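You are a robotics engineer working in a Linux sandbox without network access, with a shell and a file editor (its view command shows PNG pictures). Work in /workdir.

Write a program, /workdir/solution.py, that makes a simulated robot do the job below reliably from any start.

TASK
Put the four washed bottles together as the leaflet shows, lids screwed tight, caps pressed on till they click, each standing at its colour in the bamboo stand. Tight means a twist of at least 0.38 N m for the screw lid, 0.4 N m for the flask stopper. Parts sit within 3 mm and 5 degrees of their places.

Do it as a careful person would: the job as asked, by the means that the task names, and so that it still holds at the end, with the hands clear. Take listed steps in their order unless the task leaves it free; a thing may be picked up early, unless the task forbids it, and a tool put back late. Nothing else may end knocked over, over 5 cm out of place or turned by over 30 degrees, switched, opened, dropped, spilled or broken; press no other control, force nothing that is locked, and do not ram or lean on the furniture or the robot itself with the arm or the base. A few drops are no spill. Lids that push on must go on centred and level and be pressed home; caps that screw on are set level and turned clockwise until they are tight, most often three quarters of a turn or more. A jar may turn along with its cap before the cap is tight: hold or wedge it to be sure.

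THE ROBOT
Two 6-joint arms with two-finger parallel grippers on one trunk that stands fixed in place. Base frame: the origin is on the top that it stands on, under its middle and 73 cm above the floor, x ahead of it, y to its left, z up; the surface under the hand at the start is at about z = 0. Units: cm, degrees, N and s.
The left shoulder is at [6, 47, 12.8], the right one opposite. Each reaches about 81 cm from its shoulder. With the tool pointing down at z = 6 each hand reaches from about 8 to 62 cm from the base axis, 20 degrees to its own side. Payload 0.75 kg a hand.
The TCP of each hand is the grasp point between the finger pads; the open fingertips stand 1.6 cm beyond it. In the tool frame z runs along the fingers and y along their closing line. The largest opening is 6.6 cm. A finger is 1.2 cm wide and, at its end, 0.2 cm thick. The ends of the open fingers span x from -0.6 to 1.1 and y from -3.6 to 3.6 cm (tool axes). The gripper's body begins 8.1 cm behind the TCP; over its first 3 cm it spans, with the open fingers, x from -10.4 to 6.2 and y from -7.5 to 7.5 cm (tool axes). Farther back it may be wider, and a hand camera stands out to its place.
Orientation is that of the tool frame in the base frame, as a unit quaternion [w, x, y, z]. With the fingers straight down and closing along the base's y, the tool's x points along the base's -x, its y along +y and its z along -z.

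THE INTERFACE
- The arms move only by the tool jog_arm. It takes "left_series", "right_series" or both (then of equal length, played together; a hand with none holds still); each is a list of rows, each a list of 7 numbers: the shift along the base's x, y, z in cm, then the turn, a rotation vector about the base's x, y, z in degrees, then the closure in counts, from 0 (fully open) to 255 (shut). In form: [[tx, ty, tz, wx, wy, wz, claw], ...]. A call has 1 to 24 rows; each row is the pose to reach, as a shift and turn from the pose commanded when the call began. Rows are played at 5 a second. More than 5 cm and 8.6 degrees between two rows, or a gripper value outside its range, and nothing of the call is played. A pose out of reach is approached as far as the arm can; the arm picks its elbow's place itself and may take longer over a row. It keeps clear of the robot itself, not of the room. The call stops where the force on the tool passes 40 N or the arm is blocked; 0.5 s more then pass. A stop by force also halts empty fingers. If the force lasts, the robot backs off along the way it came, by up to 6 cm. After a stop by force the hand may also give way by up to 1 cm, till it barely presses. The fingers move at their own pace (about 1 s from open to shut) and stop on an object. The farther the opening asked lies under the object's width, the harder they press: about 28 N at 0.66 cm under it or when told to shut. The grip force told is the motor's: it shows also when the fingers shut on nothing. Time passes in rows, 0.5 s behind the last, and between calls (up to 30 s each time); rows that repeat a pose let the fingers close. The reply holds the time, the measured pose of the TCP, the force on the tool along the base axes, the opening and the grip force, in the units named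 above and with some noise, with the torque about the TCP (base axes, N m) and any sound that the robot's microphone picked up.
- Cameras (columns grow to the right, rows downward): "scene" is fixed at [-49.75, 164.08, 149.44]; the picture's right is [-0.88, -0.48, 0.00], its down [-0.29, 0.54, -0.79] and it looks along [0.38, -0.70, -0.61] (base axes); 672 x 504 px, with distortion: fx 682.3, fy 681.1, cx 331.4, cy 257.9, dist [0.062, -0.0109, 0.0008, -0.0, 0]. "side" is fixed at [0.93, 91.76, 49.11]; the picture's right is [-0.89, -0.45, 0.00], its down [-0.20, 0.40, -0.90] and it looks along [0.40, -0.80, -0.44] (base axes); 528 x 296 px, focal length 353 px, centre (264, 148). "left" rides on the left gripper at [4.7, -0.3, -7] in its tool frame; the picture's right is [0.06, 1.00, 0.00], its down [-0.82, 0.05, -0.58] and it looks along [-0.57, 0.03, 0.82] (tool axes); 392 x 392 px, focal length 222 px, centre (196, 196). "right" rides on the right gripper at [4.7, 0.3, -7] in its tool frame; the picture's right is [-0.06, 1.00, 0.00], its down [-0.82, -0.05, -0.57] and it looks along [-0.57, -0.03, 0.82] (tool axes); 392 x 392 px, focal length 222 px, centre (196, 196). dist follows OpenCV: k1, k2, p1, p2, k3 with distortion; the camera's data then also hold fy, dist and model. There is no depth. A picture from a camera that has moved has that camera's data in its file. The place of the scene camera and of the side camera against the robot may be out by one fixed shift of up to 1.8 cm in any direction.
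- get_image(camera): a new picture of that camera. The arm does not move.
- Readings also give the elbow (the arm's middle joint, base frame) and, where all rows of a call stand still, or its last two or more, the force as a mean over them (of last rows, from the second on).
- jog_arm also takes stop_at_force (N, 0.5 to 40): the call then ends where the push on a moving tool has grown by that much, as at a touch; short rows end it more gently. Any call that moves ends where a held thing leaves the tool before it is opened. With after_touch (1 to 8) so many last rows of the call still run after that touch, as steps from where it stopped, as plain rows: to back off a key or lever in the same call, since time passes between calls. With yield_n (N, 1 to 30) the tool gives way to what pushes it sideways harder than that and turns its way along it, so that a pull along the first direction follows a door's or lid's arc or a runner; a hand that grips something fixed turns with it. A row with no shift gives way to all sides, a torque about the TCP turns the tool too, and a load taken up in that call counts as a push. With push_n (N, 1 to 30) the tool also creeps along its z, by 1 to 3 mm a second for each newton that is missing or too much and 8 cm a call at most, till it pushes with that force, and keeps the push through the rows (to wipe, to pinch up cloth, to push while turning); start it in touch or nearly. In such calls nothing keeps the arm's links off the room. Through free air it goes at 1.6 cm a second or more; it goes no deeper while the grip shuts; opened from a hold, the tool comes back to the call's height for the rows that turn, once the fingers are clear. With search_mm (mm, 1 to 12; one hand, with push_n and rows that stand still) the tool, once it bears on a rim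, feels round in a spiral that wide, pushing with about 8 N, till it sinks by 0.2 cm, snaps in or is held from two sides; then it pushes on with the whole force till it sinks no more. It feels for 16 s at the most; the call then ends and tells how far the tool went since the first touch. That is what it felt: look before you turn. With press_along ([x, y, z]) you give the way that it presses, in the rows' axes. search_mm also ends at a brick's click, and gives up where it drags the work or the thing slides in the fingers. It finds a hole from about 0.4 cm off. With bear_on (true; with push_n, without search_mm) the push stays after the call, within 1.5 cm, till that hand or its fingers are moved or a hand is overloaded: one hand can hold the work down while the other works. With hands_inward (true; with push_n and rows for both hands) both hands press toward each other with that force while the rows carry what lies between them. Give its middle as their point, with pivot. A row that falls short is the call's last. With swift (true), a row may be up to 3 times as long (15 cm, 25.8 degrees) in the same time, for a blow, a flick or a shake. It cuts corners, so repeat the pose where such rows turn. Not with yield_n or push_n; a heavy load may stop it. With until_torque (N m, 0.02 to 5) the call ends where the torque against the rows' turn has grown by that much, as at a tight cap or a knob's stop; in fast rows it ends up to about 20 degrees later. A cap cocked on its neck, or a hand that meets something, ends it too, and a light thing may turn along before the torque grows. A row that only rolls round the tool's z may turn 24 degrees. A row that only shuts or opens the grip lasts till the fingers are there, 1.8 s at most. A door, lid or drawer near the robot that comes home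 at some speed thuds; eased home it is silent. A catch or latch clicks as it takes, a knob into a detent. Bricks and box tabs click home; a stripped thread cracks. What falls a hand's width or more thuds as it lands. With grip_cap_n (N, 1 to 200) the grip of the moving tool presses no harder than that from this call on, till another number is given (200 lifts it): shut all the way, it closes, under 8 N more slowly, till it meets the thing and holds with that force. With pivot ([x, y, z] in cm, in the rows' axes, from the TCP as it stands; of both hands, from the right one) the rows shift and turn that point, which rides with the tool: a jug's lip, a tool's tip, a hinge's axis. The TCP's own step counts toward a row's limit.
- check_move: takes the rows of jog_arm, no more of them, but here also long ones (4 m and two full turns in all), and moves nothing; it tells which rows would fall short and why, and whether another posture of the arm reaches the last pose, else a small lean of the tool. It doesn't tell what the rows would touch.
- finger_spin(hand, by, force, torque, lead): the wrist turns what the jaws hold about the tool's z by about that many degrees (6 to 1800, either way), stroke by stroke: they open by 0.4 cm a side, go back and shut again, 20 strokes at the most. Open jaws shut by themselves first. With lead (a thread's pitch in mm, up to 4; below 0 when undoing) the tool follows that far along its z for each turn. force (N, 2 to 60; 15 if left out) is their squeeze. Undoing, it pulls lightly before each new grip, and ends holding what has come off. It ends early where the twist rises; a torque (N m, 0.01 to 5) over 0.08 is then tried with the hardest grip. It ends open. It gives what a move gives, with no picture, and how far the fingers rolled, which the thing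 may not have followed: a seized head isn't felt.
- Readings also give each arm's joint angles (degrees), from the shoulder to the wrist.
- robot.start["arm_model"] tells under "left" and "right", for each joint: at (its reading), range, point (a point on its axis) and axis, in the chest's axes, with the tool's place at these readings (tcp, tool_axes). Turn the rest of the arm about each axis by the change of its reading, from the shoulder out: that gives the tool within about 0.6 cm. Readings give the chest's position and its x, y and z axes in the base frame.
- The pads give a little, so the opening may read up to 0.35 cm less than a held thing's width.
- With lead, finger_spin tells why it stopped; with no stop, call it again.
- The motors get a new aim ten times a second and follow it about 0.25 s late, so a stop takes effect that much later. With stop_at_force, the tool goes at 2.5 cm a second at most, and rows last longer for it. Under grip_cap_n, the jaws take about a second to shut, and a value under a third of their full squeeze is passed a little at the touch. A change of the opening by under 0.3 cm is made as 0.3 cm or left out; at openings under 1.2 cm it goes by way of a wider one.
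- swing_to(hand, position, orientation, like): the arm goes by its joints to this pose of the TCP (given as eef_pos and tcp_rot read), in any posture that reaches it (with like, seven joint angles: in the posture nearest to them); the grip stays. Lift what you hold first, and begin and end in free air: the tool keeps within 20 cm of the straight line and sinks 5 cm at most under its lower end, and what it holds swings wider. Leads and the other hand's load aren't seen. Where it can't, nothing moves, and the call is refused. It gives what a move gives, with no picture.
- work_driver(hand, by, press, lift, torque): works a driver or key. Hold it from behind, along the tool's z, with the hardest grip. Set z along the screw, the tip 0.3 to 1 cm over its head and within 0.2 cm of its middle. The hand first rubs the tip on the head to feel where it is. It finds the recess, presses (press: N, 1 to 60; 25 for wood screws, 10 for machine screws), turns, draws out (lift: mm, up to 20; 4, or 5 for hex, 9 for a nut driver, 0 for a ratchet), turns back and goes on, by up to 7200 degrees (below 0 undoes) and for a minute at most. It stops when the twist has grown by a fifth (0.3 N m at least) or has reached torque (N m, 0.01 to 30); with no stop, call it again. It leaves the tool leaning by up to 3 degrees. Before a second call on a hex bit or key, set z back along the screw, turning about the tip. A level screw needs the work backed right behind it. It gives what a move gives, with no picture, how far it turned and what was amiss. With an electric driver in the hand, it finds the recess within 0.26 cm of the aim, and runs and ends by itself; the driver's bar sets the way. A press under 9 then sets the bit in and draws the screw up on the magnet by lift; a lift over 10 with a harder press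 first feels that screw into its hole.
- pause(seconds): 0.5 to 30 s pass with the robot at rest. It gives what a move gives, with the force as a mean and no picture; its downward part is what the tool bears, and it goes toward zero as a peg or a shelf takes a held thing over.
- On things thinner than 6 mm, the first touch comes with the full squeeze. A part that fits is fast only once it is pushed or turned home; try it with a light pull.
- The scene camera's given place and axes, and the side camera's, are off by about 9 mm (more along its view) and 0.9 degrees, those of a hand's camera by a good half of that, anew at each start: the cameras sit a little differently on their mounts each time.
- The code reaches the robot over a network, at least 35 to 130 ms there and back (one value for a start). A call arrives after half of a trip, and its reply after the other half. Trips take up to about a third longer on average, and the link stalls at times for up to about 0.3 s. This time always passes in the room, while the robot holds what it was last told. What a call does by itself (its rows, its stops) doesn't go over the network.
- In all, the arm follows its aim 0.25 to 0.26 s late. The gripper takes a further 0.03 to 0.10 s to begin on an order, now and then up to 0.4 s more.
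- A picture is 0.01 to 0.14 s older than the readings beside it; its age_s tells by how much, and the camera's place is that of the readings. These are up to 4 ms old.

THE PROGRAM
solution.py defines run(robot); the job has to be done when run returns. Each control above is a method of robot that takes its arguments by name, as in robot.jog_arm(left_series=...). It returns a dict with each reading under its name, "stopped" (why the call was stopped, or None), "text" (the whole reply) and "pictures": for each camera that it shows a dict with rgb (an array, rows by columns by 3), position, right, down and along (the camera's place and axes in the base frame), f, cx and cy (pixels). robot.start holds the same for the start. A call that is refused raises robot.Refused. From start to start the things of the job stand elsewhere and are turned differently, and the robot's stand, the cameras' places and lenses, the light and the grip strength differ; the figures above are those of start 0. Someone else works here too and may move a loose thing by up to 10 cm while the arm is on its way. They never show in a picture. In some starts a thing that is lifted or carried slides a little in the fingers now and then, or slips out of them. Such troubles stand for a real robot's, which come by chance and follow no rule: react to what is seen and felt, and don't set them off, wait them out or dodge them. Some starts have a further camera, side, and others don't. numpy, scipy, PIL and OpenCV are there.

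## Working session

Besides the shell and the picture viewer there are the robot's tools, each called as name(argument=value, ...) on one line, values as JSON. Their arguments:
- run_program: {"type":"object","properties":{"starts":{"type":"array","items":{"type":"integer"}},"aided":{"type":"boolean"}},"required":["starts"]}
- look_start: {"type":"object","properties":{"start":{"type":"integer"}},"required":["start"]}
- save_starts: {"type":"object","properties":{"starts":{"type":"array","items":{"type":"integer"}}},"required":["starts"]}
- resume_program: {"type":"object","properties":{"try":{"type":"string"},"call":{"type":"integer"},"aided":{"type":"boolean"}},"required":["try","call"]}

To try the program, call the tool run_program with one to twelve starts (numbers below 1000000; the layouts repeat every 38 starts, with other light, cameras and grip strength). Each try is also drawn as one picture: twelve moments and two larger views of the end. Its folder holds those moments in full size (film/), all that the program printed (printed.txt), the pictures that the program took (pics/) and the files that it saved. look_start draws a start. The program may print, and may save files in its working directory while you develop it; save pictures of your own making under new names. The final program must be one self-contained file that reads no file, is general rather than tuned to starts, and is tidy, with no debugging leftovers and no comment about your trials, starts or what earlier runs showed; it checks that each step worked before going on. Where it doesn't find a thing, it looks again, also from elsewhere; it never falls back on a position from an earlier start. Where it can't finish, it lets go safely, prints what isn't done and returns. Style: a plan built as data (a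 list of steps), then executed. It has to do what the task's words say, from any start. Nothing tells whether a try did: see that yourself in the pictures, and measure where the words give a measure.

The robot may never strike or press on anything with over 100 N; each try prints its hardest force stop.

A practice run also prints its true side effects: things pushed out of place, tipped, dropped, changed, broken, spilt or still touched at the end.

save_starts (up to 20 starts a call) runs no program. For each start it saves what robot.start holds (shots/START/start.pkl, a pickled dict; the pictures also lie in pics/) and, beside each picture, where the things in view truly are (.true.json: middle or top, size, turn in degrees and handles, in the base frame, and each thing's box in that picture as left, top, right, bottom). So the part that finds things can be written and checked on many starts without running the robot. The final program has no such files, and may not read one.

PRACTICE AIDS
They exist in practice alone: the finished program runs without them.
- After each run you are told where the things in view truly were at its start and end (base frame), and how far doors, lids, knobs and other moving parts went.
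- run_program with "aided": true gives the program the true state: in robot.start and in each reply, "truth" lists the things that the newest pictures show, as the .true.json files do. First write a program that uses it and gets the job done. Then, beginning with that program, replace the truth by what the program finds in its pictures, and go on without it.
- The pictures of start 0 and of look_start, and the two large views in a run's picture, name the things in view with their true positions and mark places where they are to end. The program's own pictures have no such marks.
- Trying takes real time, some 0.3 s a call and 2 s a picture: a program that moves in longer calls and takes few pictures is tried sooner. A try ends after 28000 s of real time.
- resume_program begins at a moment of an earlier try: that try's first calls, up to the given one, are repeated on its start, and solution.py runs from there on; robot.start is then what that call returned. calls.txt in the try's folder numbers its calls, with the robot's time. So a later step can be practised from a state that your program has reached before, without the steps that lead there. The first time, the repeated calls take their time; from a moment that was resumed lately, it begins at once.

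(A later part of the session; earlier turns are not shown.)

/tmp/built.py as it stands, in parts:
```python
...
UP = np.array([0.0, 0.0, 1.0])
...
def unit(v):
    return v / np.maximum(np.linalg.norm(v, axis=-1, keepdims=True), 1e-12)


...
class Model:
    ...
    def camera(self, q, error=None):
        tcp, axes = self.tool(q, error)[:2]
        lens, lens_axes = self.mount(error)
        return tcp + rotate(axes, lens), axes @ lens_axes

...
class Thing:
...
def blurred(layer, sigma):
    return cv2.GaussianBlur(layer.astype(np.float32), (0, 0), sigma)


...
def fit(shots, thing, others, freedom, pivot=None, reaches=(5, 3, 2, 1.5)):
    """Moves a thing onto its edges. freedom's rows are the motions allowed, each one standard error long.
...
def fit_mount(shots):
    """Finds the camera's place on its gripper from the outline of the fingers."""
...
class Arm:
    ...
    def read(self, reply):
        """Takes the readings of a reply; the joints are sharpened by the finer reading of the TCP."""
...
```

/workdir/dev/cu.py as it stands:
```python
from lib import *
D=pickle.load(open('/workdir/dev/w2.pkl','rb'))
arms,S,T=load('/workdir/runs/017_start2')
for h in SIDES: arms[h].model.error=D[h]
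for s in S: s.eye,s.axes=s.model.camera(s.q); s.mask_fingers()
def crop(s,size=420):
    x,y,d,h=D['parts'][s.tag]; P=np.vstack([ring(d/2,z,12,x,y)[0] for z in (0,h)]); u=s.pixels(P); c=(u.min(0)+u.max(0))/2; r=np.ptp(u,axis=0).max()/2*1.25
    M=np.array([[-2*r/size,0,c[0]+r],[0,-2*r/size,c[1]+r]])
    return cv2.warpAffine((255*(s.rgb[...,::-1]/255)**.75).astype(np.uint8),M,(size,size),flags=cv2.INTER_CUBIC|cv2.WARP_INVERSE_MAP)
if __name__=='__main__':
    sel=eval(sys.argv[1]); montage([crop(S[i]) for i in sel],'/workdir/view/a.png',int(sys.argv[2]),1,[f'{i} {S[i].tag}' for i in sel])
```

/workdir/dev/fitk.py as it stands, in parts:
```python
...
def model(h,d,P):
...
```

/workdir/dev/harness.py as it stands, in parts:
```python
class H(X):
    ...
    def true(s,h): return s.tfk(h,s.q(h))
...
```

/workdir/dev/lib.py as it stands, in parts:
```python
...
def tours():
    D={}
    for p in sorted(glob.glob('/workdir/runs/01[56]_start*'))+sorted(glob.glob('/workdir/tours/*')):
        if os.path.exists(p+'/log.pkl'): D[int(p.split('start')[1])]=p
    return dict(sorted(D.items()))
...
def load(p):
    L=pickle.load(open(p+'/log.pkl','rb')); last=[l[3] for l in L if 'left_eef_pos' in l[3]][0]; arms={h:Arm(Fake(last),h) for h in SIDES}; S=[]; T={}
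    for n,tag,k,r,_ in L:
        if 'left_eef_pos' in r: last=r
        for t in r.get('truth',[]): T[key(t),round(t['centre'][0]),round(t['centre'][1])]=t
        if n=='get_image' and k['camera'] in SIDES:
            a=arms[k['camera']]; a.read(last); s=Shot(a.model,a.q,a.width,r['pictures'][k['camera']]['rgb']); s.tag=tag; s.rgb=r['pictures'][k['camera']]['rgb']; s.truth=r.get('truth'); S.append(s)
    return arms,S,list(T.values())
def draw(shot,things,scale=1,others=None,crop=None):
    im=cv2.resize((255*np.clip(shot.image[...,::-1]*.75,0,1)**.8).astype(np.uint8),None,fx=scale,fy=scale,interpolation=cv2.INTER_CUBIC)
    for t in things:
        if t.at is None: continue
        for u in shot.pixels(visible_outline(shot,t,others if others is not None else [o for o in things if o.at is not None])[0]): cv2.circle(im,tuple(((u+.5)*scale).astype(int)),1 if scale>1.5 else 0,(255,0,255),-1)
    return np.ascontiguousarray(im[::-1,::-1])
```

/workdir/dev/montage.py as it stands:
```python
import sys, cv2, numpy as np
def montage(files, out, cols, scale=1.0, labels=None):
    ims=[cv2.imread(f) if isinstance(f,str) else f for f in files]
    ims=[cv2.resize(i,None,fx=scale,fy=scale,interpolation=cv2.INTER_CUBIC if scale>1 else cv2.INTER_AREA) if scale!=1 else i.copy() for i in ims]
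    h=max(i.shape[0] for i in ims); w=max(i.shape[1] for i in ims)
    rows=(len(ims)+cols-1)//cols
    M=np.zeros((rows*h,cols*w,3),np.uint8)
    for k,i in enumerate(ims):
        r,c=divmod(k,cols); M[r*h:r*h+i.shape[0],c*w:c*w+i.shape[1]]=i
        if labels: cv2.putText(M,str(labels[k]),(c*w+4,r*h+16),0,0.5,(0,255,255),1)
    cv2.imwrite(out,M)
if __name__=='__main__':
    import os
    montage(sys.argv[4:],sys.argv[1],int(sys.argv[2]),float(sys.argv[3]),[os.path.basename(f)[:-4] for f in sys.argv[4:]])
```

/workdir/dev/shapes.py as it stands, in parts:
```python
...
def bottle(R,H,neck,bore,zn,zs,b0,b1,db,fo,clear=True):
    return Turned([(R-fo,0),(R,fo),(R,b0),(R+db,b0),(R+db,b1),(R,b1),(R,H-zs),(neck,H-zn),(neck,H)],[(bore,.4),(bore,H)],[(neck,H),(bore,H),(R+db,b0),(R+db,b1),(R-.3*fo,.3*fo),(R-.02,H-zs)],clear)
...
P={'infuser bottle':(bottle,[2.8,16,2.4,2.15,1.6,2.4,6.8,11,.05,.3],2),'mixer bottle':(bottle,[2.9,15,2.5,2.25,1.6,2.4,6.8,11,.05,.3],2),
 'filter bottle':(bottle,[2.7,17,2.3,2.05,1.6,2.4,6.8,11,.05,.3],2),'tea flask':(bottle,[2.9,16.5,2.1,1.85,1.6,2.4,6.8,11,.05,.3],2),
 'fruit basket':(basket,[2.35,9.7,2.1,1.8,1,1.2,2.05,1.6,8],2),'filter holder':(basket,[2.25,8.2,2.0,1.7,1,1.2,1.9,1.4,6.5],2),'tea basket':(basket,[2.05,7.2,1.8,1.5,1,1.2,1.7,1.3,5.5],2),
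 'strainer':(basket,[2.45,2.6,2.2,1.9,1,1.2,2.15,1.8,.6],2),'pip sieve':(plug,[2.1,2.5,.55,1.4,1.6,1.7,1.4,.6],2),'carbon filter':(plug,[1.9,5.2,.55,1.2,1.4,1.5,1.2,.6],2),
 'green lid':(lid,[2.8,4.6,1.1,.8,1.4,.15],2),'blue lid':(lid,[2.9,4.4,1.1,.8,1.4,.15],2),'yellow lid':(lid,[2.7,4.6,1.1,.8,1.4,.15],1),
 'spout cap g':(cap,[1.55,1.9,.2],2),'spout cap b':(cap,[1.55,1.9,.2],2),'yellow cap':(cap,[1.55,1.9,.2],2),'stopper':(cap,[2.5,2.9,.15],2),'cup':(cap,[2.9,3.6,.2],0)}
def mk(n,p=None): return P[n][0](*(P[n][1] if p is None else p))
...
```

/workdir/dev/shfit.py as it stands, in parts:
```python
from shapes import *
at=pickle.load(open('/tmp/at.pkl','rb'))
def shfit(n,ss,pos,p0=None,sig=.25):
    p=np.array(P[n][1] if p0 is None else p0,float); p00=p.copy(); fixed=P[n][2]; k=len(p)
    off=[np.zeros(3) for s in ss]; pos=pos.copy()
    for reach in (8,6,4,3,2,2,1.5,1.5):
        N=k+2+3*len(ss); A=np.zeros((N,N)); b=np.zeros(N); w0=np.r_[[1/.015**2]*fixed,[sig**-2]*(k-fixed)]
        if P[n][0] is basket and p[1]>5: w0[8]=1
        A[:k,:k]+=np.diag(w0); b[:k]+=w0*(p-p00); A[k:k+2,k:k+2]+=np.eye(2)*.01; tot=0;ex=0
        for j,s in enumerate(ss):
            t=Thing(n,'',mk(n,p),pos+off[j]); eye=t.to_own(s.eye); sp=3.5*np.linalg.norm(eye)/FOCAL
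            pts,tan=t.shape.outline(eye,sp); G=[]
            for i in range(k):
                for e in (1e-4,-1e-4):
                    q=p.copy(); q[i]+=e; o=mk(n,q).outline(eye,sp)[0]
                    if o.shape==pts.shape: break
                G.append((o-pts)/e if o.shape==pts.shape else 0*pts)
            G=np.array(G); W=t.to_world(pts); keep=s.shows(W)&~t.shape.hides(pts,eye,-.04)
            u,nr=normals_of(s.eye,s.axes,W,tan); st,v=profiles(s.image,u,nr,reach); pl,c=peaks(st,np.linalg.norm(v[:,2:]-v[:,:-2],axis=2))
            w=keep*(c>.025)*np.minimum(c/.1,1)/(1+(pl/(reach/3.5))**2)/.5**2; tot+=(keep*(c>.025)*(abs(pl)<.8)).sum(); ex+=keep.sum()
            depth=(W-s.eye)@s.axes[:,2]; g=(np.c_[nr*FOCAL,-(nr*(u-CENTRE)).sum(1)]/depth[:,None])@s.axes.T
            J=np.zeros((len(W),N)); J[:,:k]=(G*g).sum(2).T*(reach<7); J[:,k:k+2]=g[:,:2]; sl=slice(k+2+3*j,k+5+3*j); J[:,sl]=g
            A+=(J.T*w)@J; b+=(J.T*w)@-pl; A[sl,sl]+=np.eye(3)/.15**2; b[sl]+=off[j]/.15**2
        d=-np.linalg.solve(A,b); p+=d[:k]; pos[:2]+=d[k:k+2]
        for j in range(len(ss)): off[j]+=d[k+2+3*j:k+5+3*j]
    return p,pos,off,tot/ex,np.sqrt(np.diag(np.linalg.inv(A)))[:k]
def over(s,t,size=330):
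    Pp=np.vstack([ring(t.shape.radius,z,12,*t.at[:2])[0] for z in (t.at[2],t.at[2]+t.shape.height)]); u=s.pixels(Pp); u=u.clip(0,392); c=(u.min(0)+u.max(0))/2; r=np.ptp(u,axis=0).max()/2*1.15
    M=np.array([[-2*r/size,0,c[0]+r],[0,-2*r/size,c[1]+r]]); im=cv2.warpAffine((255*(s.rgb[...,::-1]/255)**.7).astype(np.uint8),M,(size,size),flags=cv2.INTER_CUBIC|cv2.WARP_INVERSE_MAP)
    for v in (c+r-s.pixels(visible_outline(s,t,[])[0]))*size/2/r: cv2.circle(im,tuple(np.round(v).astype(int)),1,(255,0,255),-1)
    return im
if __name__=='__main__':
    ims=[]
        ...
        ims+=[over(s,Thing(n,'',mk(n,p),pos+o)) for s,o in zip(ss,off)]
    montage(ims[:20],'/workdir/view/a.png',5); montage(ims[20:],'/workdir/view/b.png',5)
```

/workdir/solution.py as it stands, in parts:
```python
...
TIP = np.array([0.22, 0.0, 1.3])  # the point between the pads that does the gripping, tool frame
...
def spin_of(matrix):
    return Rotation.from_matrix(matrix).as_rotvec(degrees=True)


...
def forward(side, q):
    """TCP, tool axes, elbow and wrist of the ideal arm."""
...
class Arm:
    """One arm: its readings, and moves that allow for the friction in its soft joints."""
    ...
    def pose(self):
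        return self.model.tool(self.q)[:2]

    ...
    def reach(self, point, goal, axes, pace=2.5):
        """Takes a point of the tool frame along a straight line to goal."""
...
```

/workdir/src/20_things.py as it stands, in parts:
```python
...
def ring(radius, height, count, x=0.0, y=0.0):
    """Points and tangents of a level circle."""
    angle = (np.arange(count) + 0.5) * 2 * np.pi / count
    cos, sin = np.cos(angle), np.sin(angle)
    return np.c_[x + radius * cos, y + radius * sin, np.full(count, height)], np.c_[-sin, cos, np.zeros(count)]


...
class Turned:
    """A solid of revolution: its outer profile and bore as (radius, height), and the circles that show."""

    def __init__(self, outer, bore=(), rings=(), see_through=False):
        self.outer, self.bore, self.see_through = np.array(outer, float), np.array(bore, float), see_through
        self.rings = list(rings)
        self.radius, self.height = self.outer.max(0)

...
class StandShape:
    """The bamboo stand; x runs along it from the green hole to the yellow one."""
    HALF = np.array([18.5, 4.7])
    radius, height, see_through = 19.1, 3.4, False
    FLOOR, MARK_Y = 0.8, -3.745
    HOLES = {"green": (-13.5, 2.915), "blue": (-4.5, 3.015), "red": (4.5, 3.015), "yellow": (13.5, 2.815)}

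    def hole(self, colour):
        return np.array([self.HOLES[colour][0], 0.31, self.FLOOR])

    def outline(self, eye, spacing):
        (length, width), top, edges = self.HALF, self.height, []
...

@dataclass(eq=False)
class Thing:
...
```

```bash
cd /workdir; cat > /tmp/v.py <<'E'
import sys; sys.path.insert(0,'/workdir/dev')
import shfit as F
from shapes import *
at=pickle.load(open('/tmp/at.pkl','rb'))
src=open('/workdir/dev/shfit.py').read().split("if __name__")[0].replace("(8,6,4,3,2,2,1.5,1.5)","(3,2,2,1.5,1.5,1.5)"); exec(src)
P['tea basket'][1][:]=[2.05,7.2,1.8,1.55,.98,1.19,1.75,1.4,5]
P['filter holder'][1][:]=[2.25,8.2,2.0,1.7,.98,1.19,1.9,1.55,6]
P['pip sieve'][1][:]=[2.1,2.5,.6,1.25,1.45,1.65,1.4,.6]
P['carbon filter'][1][:]=[1.9,5.2,.6,1.25,1.45,1.5,1.24,.6]
S[3].eye,S[3].axes=S[3].model.camera(S[3].q+[-.83,.29,.04,3.82,-.26,-4.12])
ims=[]
for n in ('tea basket','filter holder','pip sieve','carbon filter','cup'):
    ss=[s for s in S if s.tag==n][:1 if n=='cup' else 3]
    for s in ss:
        best=(0,)
        for k in range(30):
            t=Thing(n,'',mk(n),at[n]+np.random.normal(size=3)*.25); c=fit([s],t,[],np.eye(6)[:3]*.3,reaches=(3,2,1.5))[0]
            if c>best[0]: best=c,t.at
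        s.eye=s.eye-(best[1]-at[n]); print(best[1]-at[n])
    p,pos,off,sh,sd=shfit(n,ss,at[n],sig=.1); print(n,p,round(sh,2),'\n        sd',sd,'off',np.abs(off).max(0))
    ims+=[over(s,Thing(n,'',mk(n,p),pos+o),400) for s,o in zip(ss,off)]
montage(ims,'/workdir/view/a.png',4)
E
python3 /tmp/v.py
```

```text
[-0.31 -0.18  0.18]
[-0.16 -0.07 -0.24]
tea basket [ 2.07  7.20  1.79  1.51  0.99  1.20  1.72  1.34  4.81] 0.83 
        sd [ 0.01  0.01  0.01  0.01  0.01  0.01  0.01  0.01  0.20] off [ 0.03  0.03  0.16]
[-0.17  0.07 -0.00]
filter holder [ 2.26  8.20  1.99  1.70  1.00  1.04  1.90  1.44  6.00] 0.95 
        sd [ 0.01  0.01  0.01  0.01  0.04  0.04  0.07  0.02  0.82] off [ 0.00  0.00  0.00]
[ 0.02 -0.08 -0.21]
[-0.08 -0.22 -0.28]
pip sieve [ 2.09  2.50  0.60  1.18  1.39  1.59  1.38  0.62] 0.86 
        sd [ 0.01  0.01  0.01  0.02  0.02  0.04  0.02  0.09] off [ 0.00  0.00  0.07]
[ 0.29 -0.20 -0.24]
[ 0.01 -0.03 -0.28]
carbon filter [ 1.91  5.20  0.59  1.38  1.58  1.49  1.25  0.58] 0.9 
        sd [ 0.01  0.01  0.01  0.01  0.01  0.01  0.02  0.06] off [ 0.08  0.03  0.16]
[ 0.16  0.00  0.11]
cup [ 2.95  3.57  0.26] 0.89 
        sd [ 0.06  0.07  0.08] off [ 0.00  0.00  0.02]
```

View /workdir/view/a.png

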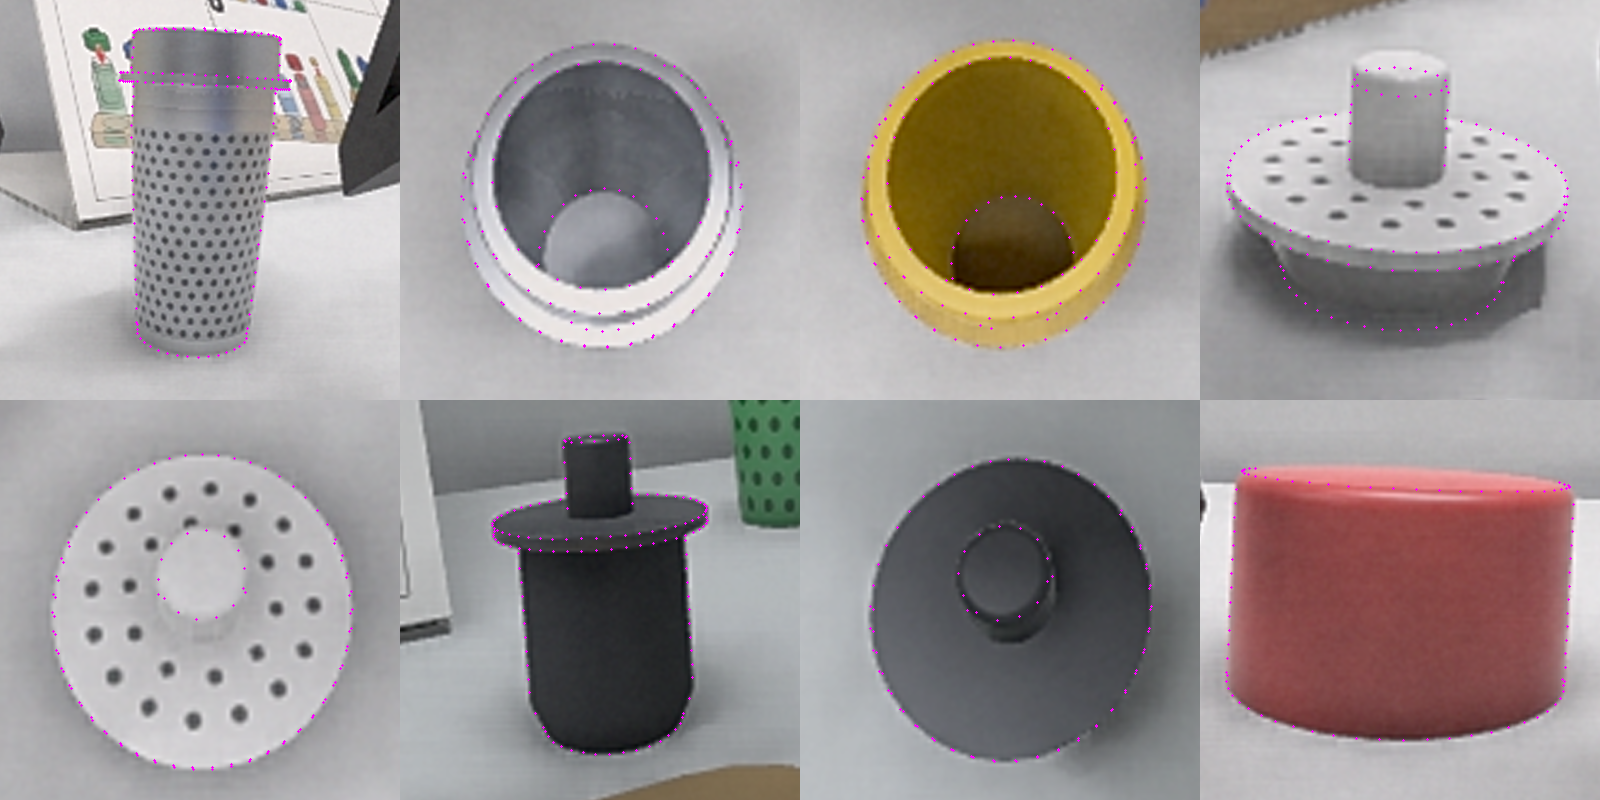

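```bash
cd /workdir; python3 - <<'E'
import re
s=open('src/20_things.py').read()
s=s[:s.index('@dataclass(eq=False)')]+'''def bottle(radius, height, neck, bore):
    """A bottle with a band round its middle, gripped by its neck."""
    band, shoulder = radius + 0.04, height - 2.28
    return Turned([(radius - 0.2, 0), (radius, 0.2), (radius, 6.9), (band, 6.9), (band, 11.1), (radius, 11.1),
                   (radius, shoulder), (neck, height - 1.65), (neck, height)], [(bore, 0.4), (bore, height)],
                  [(neck, height), (bore, height), (band, 6.9), (band, 11.1), (radius - 0.05, 0.05), (radius - 0.02, shoulder)],
                  grip=height - 1.05)


def basket(radius, height, foot, taper):
    """A tapered cup that hangs by its flange, gripped by the collar above that."""
    collar, bore, body, flange = radius - 0.26, radius - 0.55, radius - 0.35, height - 1.2
    return Turned([(foot, 0), (body, taper), (body, flange), (radius, flange), (radius, height - 1), (collar, height - 1),
                   (collar, height)], [(foot - 0.3, 0.3), (bore, taper), (bore, height)],
                  [(collar, height), (bore, height), (radius, height - 1), (radius, flange), (foot, 0)], grip=height - 0.5)


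def plug(radius, height, body, foot):
    """An insert with a flat top, gripped by its knob."""
    flange, top = height - 1.6, height - 1.4
    return Turned([(foot, 0), (body, 0.6), (body, flange), (radius, flange), (radius, top), (0.6, top), (0.6, height)], (),
                  [(0.57, height - 0.03), (radius, top), (radius, flange), (foot, 0)], grip=height - 0.8)


def lid(radius, height):
    top = height - 1.52
    return Turned([(radius, 0), (radius, top - 0.06), (radius - 0.06, top), (1.11, top), (1.11, height)],
                  [(0.79, 0), (0.79, height)], [(1.11, height), (0.79, height), (radius - 0.02, top - 0.02), (radius, 0)], grip=1.0)


def cap(radius, height, rounding, grip):
    return Turned([(radius, 0), (radius, height - rounding), (radius - rounding, height)], (),
                  [(radius - 0.3 * rounding, height - 0.3 * rounding), (radius, 0)], grip=grip)


class Ball(Turned):
    def __init__(self, radius, height):
        angles = np.radians([19, 50, 75, 105, 130, 161])
        super().__init__(np.c_[radius * np.sin(angles), (height / 2 - radius * np.cos(angles)).clip(0, height)], grip=1.5)

    def outline(self, eye, spacing):
        middle = self.height / 2 * UP
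        away, way = np.linalg.norm(eye - middle), unit(eye - middle)
        across = unit(np.cross(way, [0.01, 0, 1]))
        frame, sunk = np.array([across, np.cross(way, across), way]), self.radius ** 2 / away
        points, tangents = ring(math.sqrt(self.radius ** 2 - sunk ** 2) + 0.03, sunk, int(np.clip(12 / spacing, 12, 48)))
        return middle + points @ frame, tangents @ frame


# name: colour, shape
PARTS = {
    "tea flask": ("red", bottle(2.9, 16.5, 2.1, 1.9)),
    "mixer bottle": ("blue", bottle(2.9, 15.0, 2.5, 2.25)),
    "infuser bottle": ("green", bottle(2.8, 16.0, 2.4, 2.15)),
    "filter bottle": ("yellow", bottle(2.7, 17.0, 2.3, 2.05)),
    "fruit basket": ("green", basket(2.35, 9.7, 1.68, 6.5)),
    "filter holder": ("yellow", basket(2.25, 8.2, 1.52, 5.5)),
    "blue lid": ("blue", lid(2.9, 4.4)),
    "green lid": ("green", lid(2.8, 4.6)),
    "yellow lid": ("yellow", lid(2.7, 4.6)),
    "red cup": ("red", cap(2.95, 3.6, 0.25, 1.2)),
    "strainer": ("blue", basket(2.45, 2.6, 1.75, 0.6)),
    "blue cap": ("blue", cap(1.55, 1.9, 0.1, 0.8)),
    "green cap": ("green", cap(1.55, 1.9, 0.1, 0.8)),
    "yellow cap": ("yellow", cap(1.55, 1.9, 0.1, 0.8)),
    "stopper": ("black", cap(2.5, 2.9, 0.05, 1.0)),
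    "carbon filter": ("black", plug(1.9, 5.2, 1.5, 1.25)),
    "tea basket": ("plain", basket(2.05, 7.2, 1.35, 4.8)),
    "wire ball": ("plain", Ball(1.9, 3.6)),
    "pip sieve": ("plain", plug(2.1, 2.5, 1.6, 1.38)),
}


'''+s[s.index('@dataclass(eq=False)'):]
s=s.replace('''    def __init__(self, outer, bore=(), rings=(), see_through=False):
        self.outer, self.bore, self.see_through = np.array(outer, float), np.array(bore, float), see_through
        self.rings = list(rings)
''','''    def __init__(self, outer, bore=(), rings=(), grip=0.0):
        self.outer, self.bore, self.rings = np.array(outer, float), np.array(bore, float), list(rings)
        self.grip = grip  # the height at which the fingertips take it
''').replace("radius, height, see_through = 19.1, 3.4, False","radius, height = 19.1, 3.4")
open('src/20_things.py','w').write(s)
E
python3 - <<'E'
import glob,json,collections
c=collections.Counter()
for f in glob.glob('/workdir/shots/*/pics/*.true.json'):
    d=json.load(open(f)); d=d if isinstance(d,list) else d.get('things',d)
    for t in d:
        if 'size' in t: c[t['name'],tuple(t['size'])]+=1
print(sorted(c.items()))
E
cat > /tmp/v.py <<'E'
import sys; sys.path.insert(0,'/workdir/dev')
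from lib import *
ims=[]
for k,i in ((3,1),(7,13),(9,5),(12,16)):
    arms,S,T=load(tours()[k]); s=S[i]; fit_mount([x for x in S if x.model is s.model][:6])
    g=s.image.mean(2); busy=np.sqrt(blurred((g-blurred(g,2))**2,2))
    col=s.tint['green'][...,None]*[0,255,0]+s.tint['blue'][...,None]*[255,80,0]+s.tint['red'][...,None]*[0,0,255]+s.tint['yellow'][...,None]*[0,255,255]+s.tint['black'][...,None]*[128,128,128]
    ims+=[draw(s,[]),np.clip(col*s.free[...,None],0,255).astype(np.uint8)[::-1,::-1].copy(),cv2.cvtColor(np.clip(busy*s.plain*s.free*255/.05,0,255).astype(np.uint8)[::-1,::-1].copy(),cv2.COLOR_GRAY2BGR)]
montage([ims[3*j+i] for i in range(3) for j in range(4)],'/workdir/view/a.png',4)
E
python3 /tmp/v.py
```

```text
[(('bamboo bottle stand', (37.0, 9.4, 3.4)), 152), (('carbon filter', (3.8, 3.8, 5.2)), 152), (('filter bottle', (5.4, 5.4, 17.0)), 152), (('filter holder', (4.5, 4.5, 8.2)), 152), (('flask stopper', (5.0, 5.0, 2.9)), 4), (('fruit basket', (4.7, 4.7, 9.7)), 152), (('infuser bottle', (5.6, 5.6, 16.0)), 152), (('mixer bottle', (5.8, 5.8, 15.0)), 152), (('pip sieve', (4.2, 4.2, 2.5)), 152), (('screw lid', (5.6, 5.6, 4.6)), 152), (('screw lid', (5.8, 5.8, 4.4)), 152), (('spout cap', (3.1, 3.1, 1.9)), 304), (('strainer', (4.9, 4.9, 2.6)), 152), (('tea basket', (4.1, 4.1, 7.2)), 152), (('tea flask', (5.8, 5.8, 16.5)), 152), (('wire mixing ball', (3.8, 3.8, 3.6)), 148)]
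```

View /workdir/view/a.png

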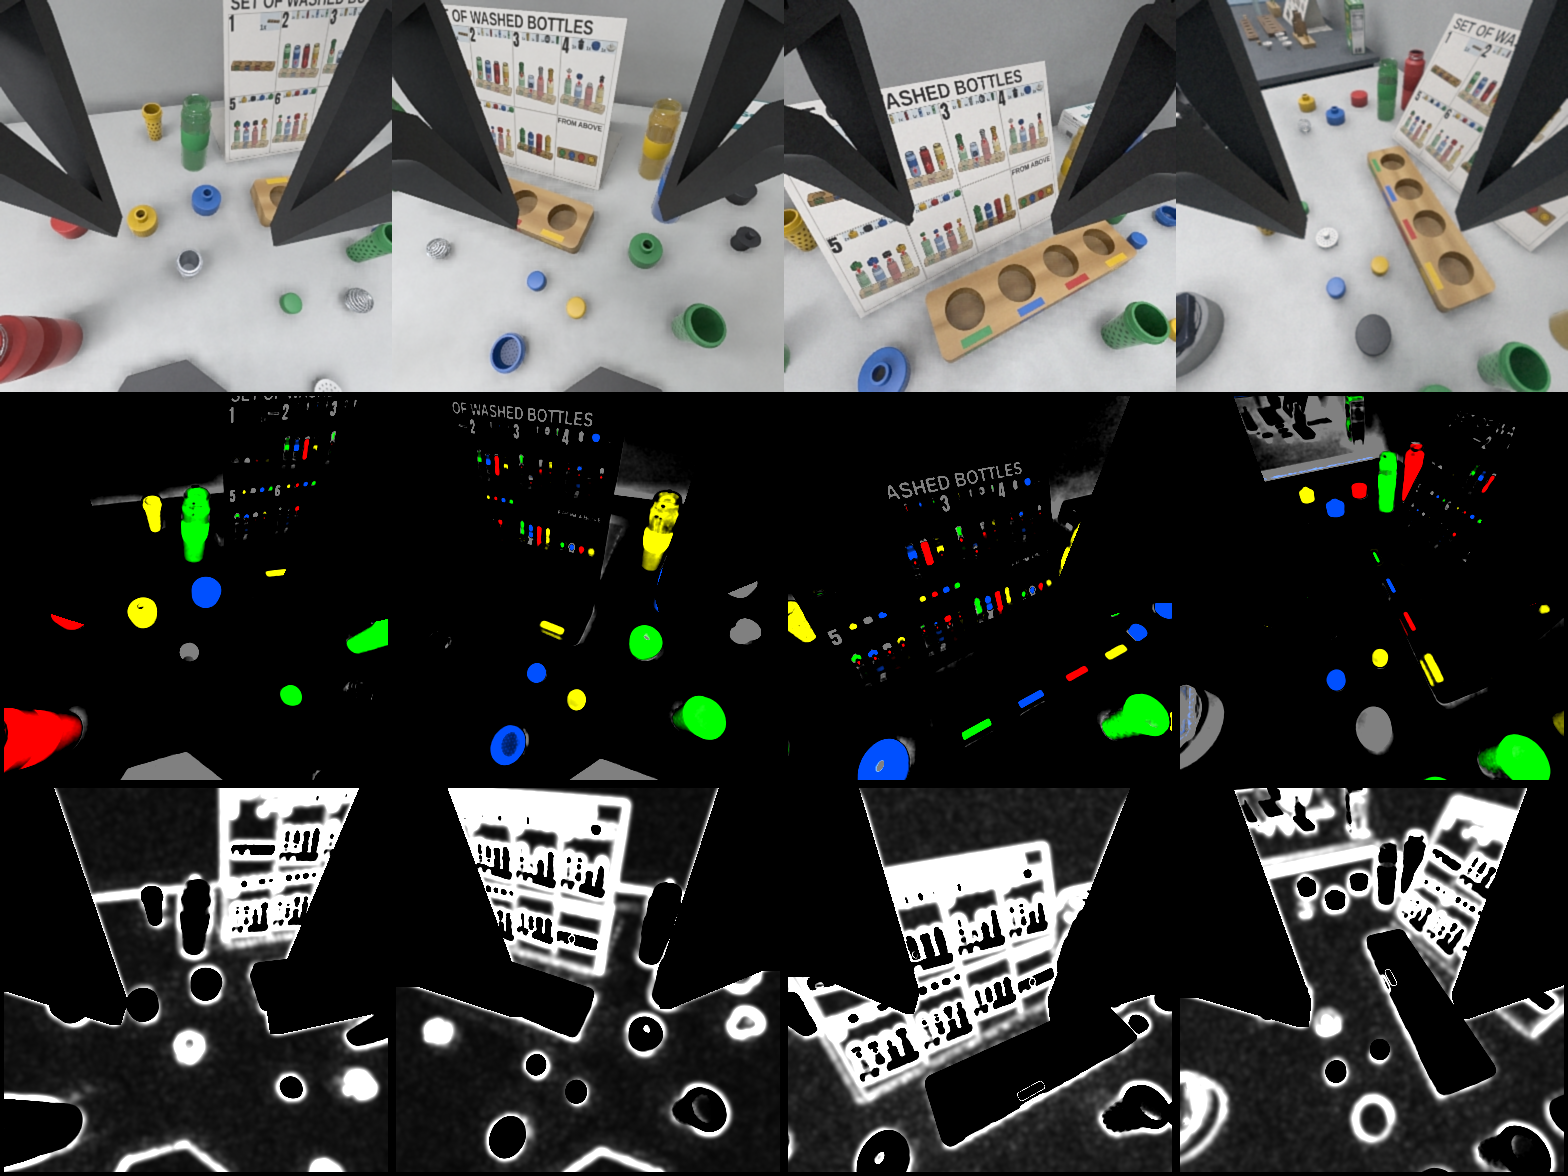

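```bash
cd /workdir; cat > /tmp/e.py <<'E'
def run(robot):
    a=Arm(robot,'left'); np.set_printoptions(precision=3,suppress=True,floatmode='fixed',sign=' ')
    def show(tag):
        p=robot.get_image(camera='left')['pictures']['left']; t,R=forward('left',a.q)[:2]; A=np.c_[p['right'],p['down'],p['along']]
        print(tag,t,(np.array(p['position'])-t)@R,spin_of(R.T@A@a.model.lens_axes.T),np.array(p['position']))
    for i in range(3): a.read(robot.pause(seconds=.5)); show('rest')
    for d in ([0,0,8],[-8,8,3],[0.3,0,-1],[0,0.2,0],[5,-5,0]):
        t,R=a.pose(); a.reach(TIP,t+R@TIP+d,R); show('move')
        for i in range(2): a.read(robot.pause(seconds=.5)); show('    ')
E
cat src/*.py /tmp/e.py > solution.py
```

```text
(no output)
```

run_program(starts=[2], aided=true)

```text
start 2: the program ran to its end; ended at 26 s after 36 calls; force stops 0; side effects: none; picture: runs/018_start2/film.png
truly, at the start (base frame, cm): bamboo bottle stand middle [37.2, 3.9, 1.7], turned -94.0 degrees; infuser bottle middle [67.8, 33.7, 8.0], turned -96.0 degrees; fruit basket middle [59.9, -28.4, 4.9], turned 108.0 degrees; pip sieve middle [25.5, 11.2, 1.3], turned 95.0 degrees; mixer bottle middle [42.1, -36.3, 7.5], turned -22.0 degrees; wire mixing ball middle [20.8, 18.7, 1.8], turned 79.0 degrees; strainer middle [29.5, -34.8, 1.3], turned 176.0 degrees; tea flask middle [20.1, 38.6, 8.3], turned -157.0 degrees; tea basket middle [47.2, 29.3, 3.6], turned -90.0 degrees; filter bottle middle [40.5, -24.2, 8.5], turned -94.0 degrees; filter holder middle [57.4, 33.9, 4.1], turned 173.0 degrees; carbon filter middle [48.2, -16.1, 2.6], turned 34.0 degrees; screw lid middle [31.5, -22.2, 2.3], turned 77.0 degrees; spout cap middle [27.8, 22.3, 1.0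], turned -107.0 degrees; screw lid middle [32.8, 33.2, 2.2], turned -87.0 degrees; spout cap middle [20.6, 2.1, 1.0], turned 46.0 degrees
truly, at the end (base frame, cm): bamboo bottle stand middle [37.2, 3.9, 1.7], turned -94.0 degrees; infuser bottle middle [67.8, 33.7, 8.0], turned -96.0 degrees; fruit basket middle [59.9, -28.4, 4.9], turned 108.0 degrees; pip sieve middle [25.5, 11.2, 1.3], turned 95.0 degrees; mixer bottle middle [42.1, -36.3, 7.5], turned -22.0 degrees; wire mixing ball middle [20.8, 18.7, 1.8], turned 79.0 degrees; strainer middle [29.5, -34.8, 1.3], turned 176.0 degrees; tea flask middle [20.1, 38.6, 8.3], turned -157.0 degrees; tea basket middle [47.2, 29.3, 3.6], turned -90.0 degrees; filter bottle middle [40.5, -24.2, 8.5], turned -94.0 degrees; filter holder middle [57.4, 33.9, 4.1], turned 173.0 degrees; carbon filter middle [48.2, -16.1, 2.6], turned 34.0 degrees; screw lid middle [31.5, -22.2, 2.3], turned 77.0 degrees; spout cap middle [27.8, 22.3, 1.0], turned -107.0 degrees; screw lid middle [32.8, 33.2, 2.2], turned -87.0 degrees; spout cap middle [20.6, 2.1, 1.0], turned 46.0 degrees
rest [ 34.090   9.788  25.978] [ 4.747 -0.237 -7.064] [ 0.009 -0.067 -0.029] [ 29.390   9.480  33.070]
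rest [ 34.091   9.786  25.989] [ 4.747 -0.238 -7.053] [-0.007 -0.072 -0.027] [ 29.390   9.480  33.070]
rest [ 34.089   9.780  25.989] [ 4.745 -0.244 -7.054] [-0.007 -0.080 -0.028] [ 29.390   9.470  33.070]
move [ 33.468  10.464  32.845] [ 4.789 -0.190 -7.140] [ 0.068 -0.134  0.015] [ 28.610  10.060  39.930]
     [ 33.489  10.420  32.685] [ 4.707 -0.234 -7.032] [-0.017 -0.063  0.005] [ 28.730   9.960  39.670]
     [ 33.490  10.428  32.693] [ 4.717 -0.231 -7.034] [-0.012 -0.066  0.003] [ 28.720   9.970  39.680]
move [ 25.611  18.360  36.373] [ 4.727 -0.255 -7.043] [ 0.035 -0.056 -0.030] [ 20.780  17.990  43.340]
     [ 25.581  18.368  36.327] [ 4.753 -0.227 -7.062] [-0.001 -0.079 -0.072] [ 20.720  18.010  43.310]
     [ 25.562  18.389  36.331] [ 4.760 -0.232 -7.055] [ 0.048 -0.115 -0.067] [ 20.700  18.020  43.310]
move [ 25.751  18.550  35.400] [ 4.750 -0.180 -7.028] [ 0.082 -0.108  0.014] [ 20.910  18.200  42.360]
     [ 25.743  18.613  35.367] [ 4.755 -0.220 -7.060] [ 0.063 -0.120 -0.040] [ 20.900  18.230  42.360]
     [ 25.751  18.614  35.369] [ 4.758 -0.205 -7.061] [ 0.024 -0.094 -0.042] [ 20.900  18.250  42.360]
move [ 25.720  18.945  35.264] [ 4.726 -0.246 -7.021] [ 0.005 -0.037 -0.053] [ 20.940  18.520  42.240]
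     [ 25.702  18.968  35.247] [ 4.718 -0.251 -7.021] [-0.011 -0.100 -0.056] [ 20.940  18.540  42.230]
     [ 25.703  18.980  35.249] [ 4.729 -0.250 -7.019] [ 0.005 -0.097 -0.054] [ 20.930  18.550  42.230]
move [ 30.651  13.836  35.023] [ 4.723 -0.252 -7.036] [ 0.007 -0.115 -0.019] [ 25.900  13.370  42.030]
     [ 30.678  13.821  35.032] [ 4.736 -0.239 -7.040] [-0.001 -0.105 -0.017] [ 25.910  13.370  42.040]
     [ 30.692  13.819  35.049] [ 4.736 -0.238 -7.035] [-0.013 -0.093  0.001] [ 25.920  13.370  42.050]
```

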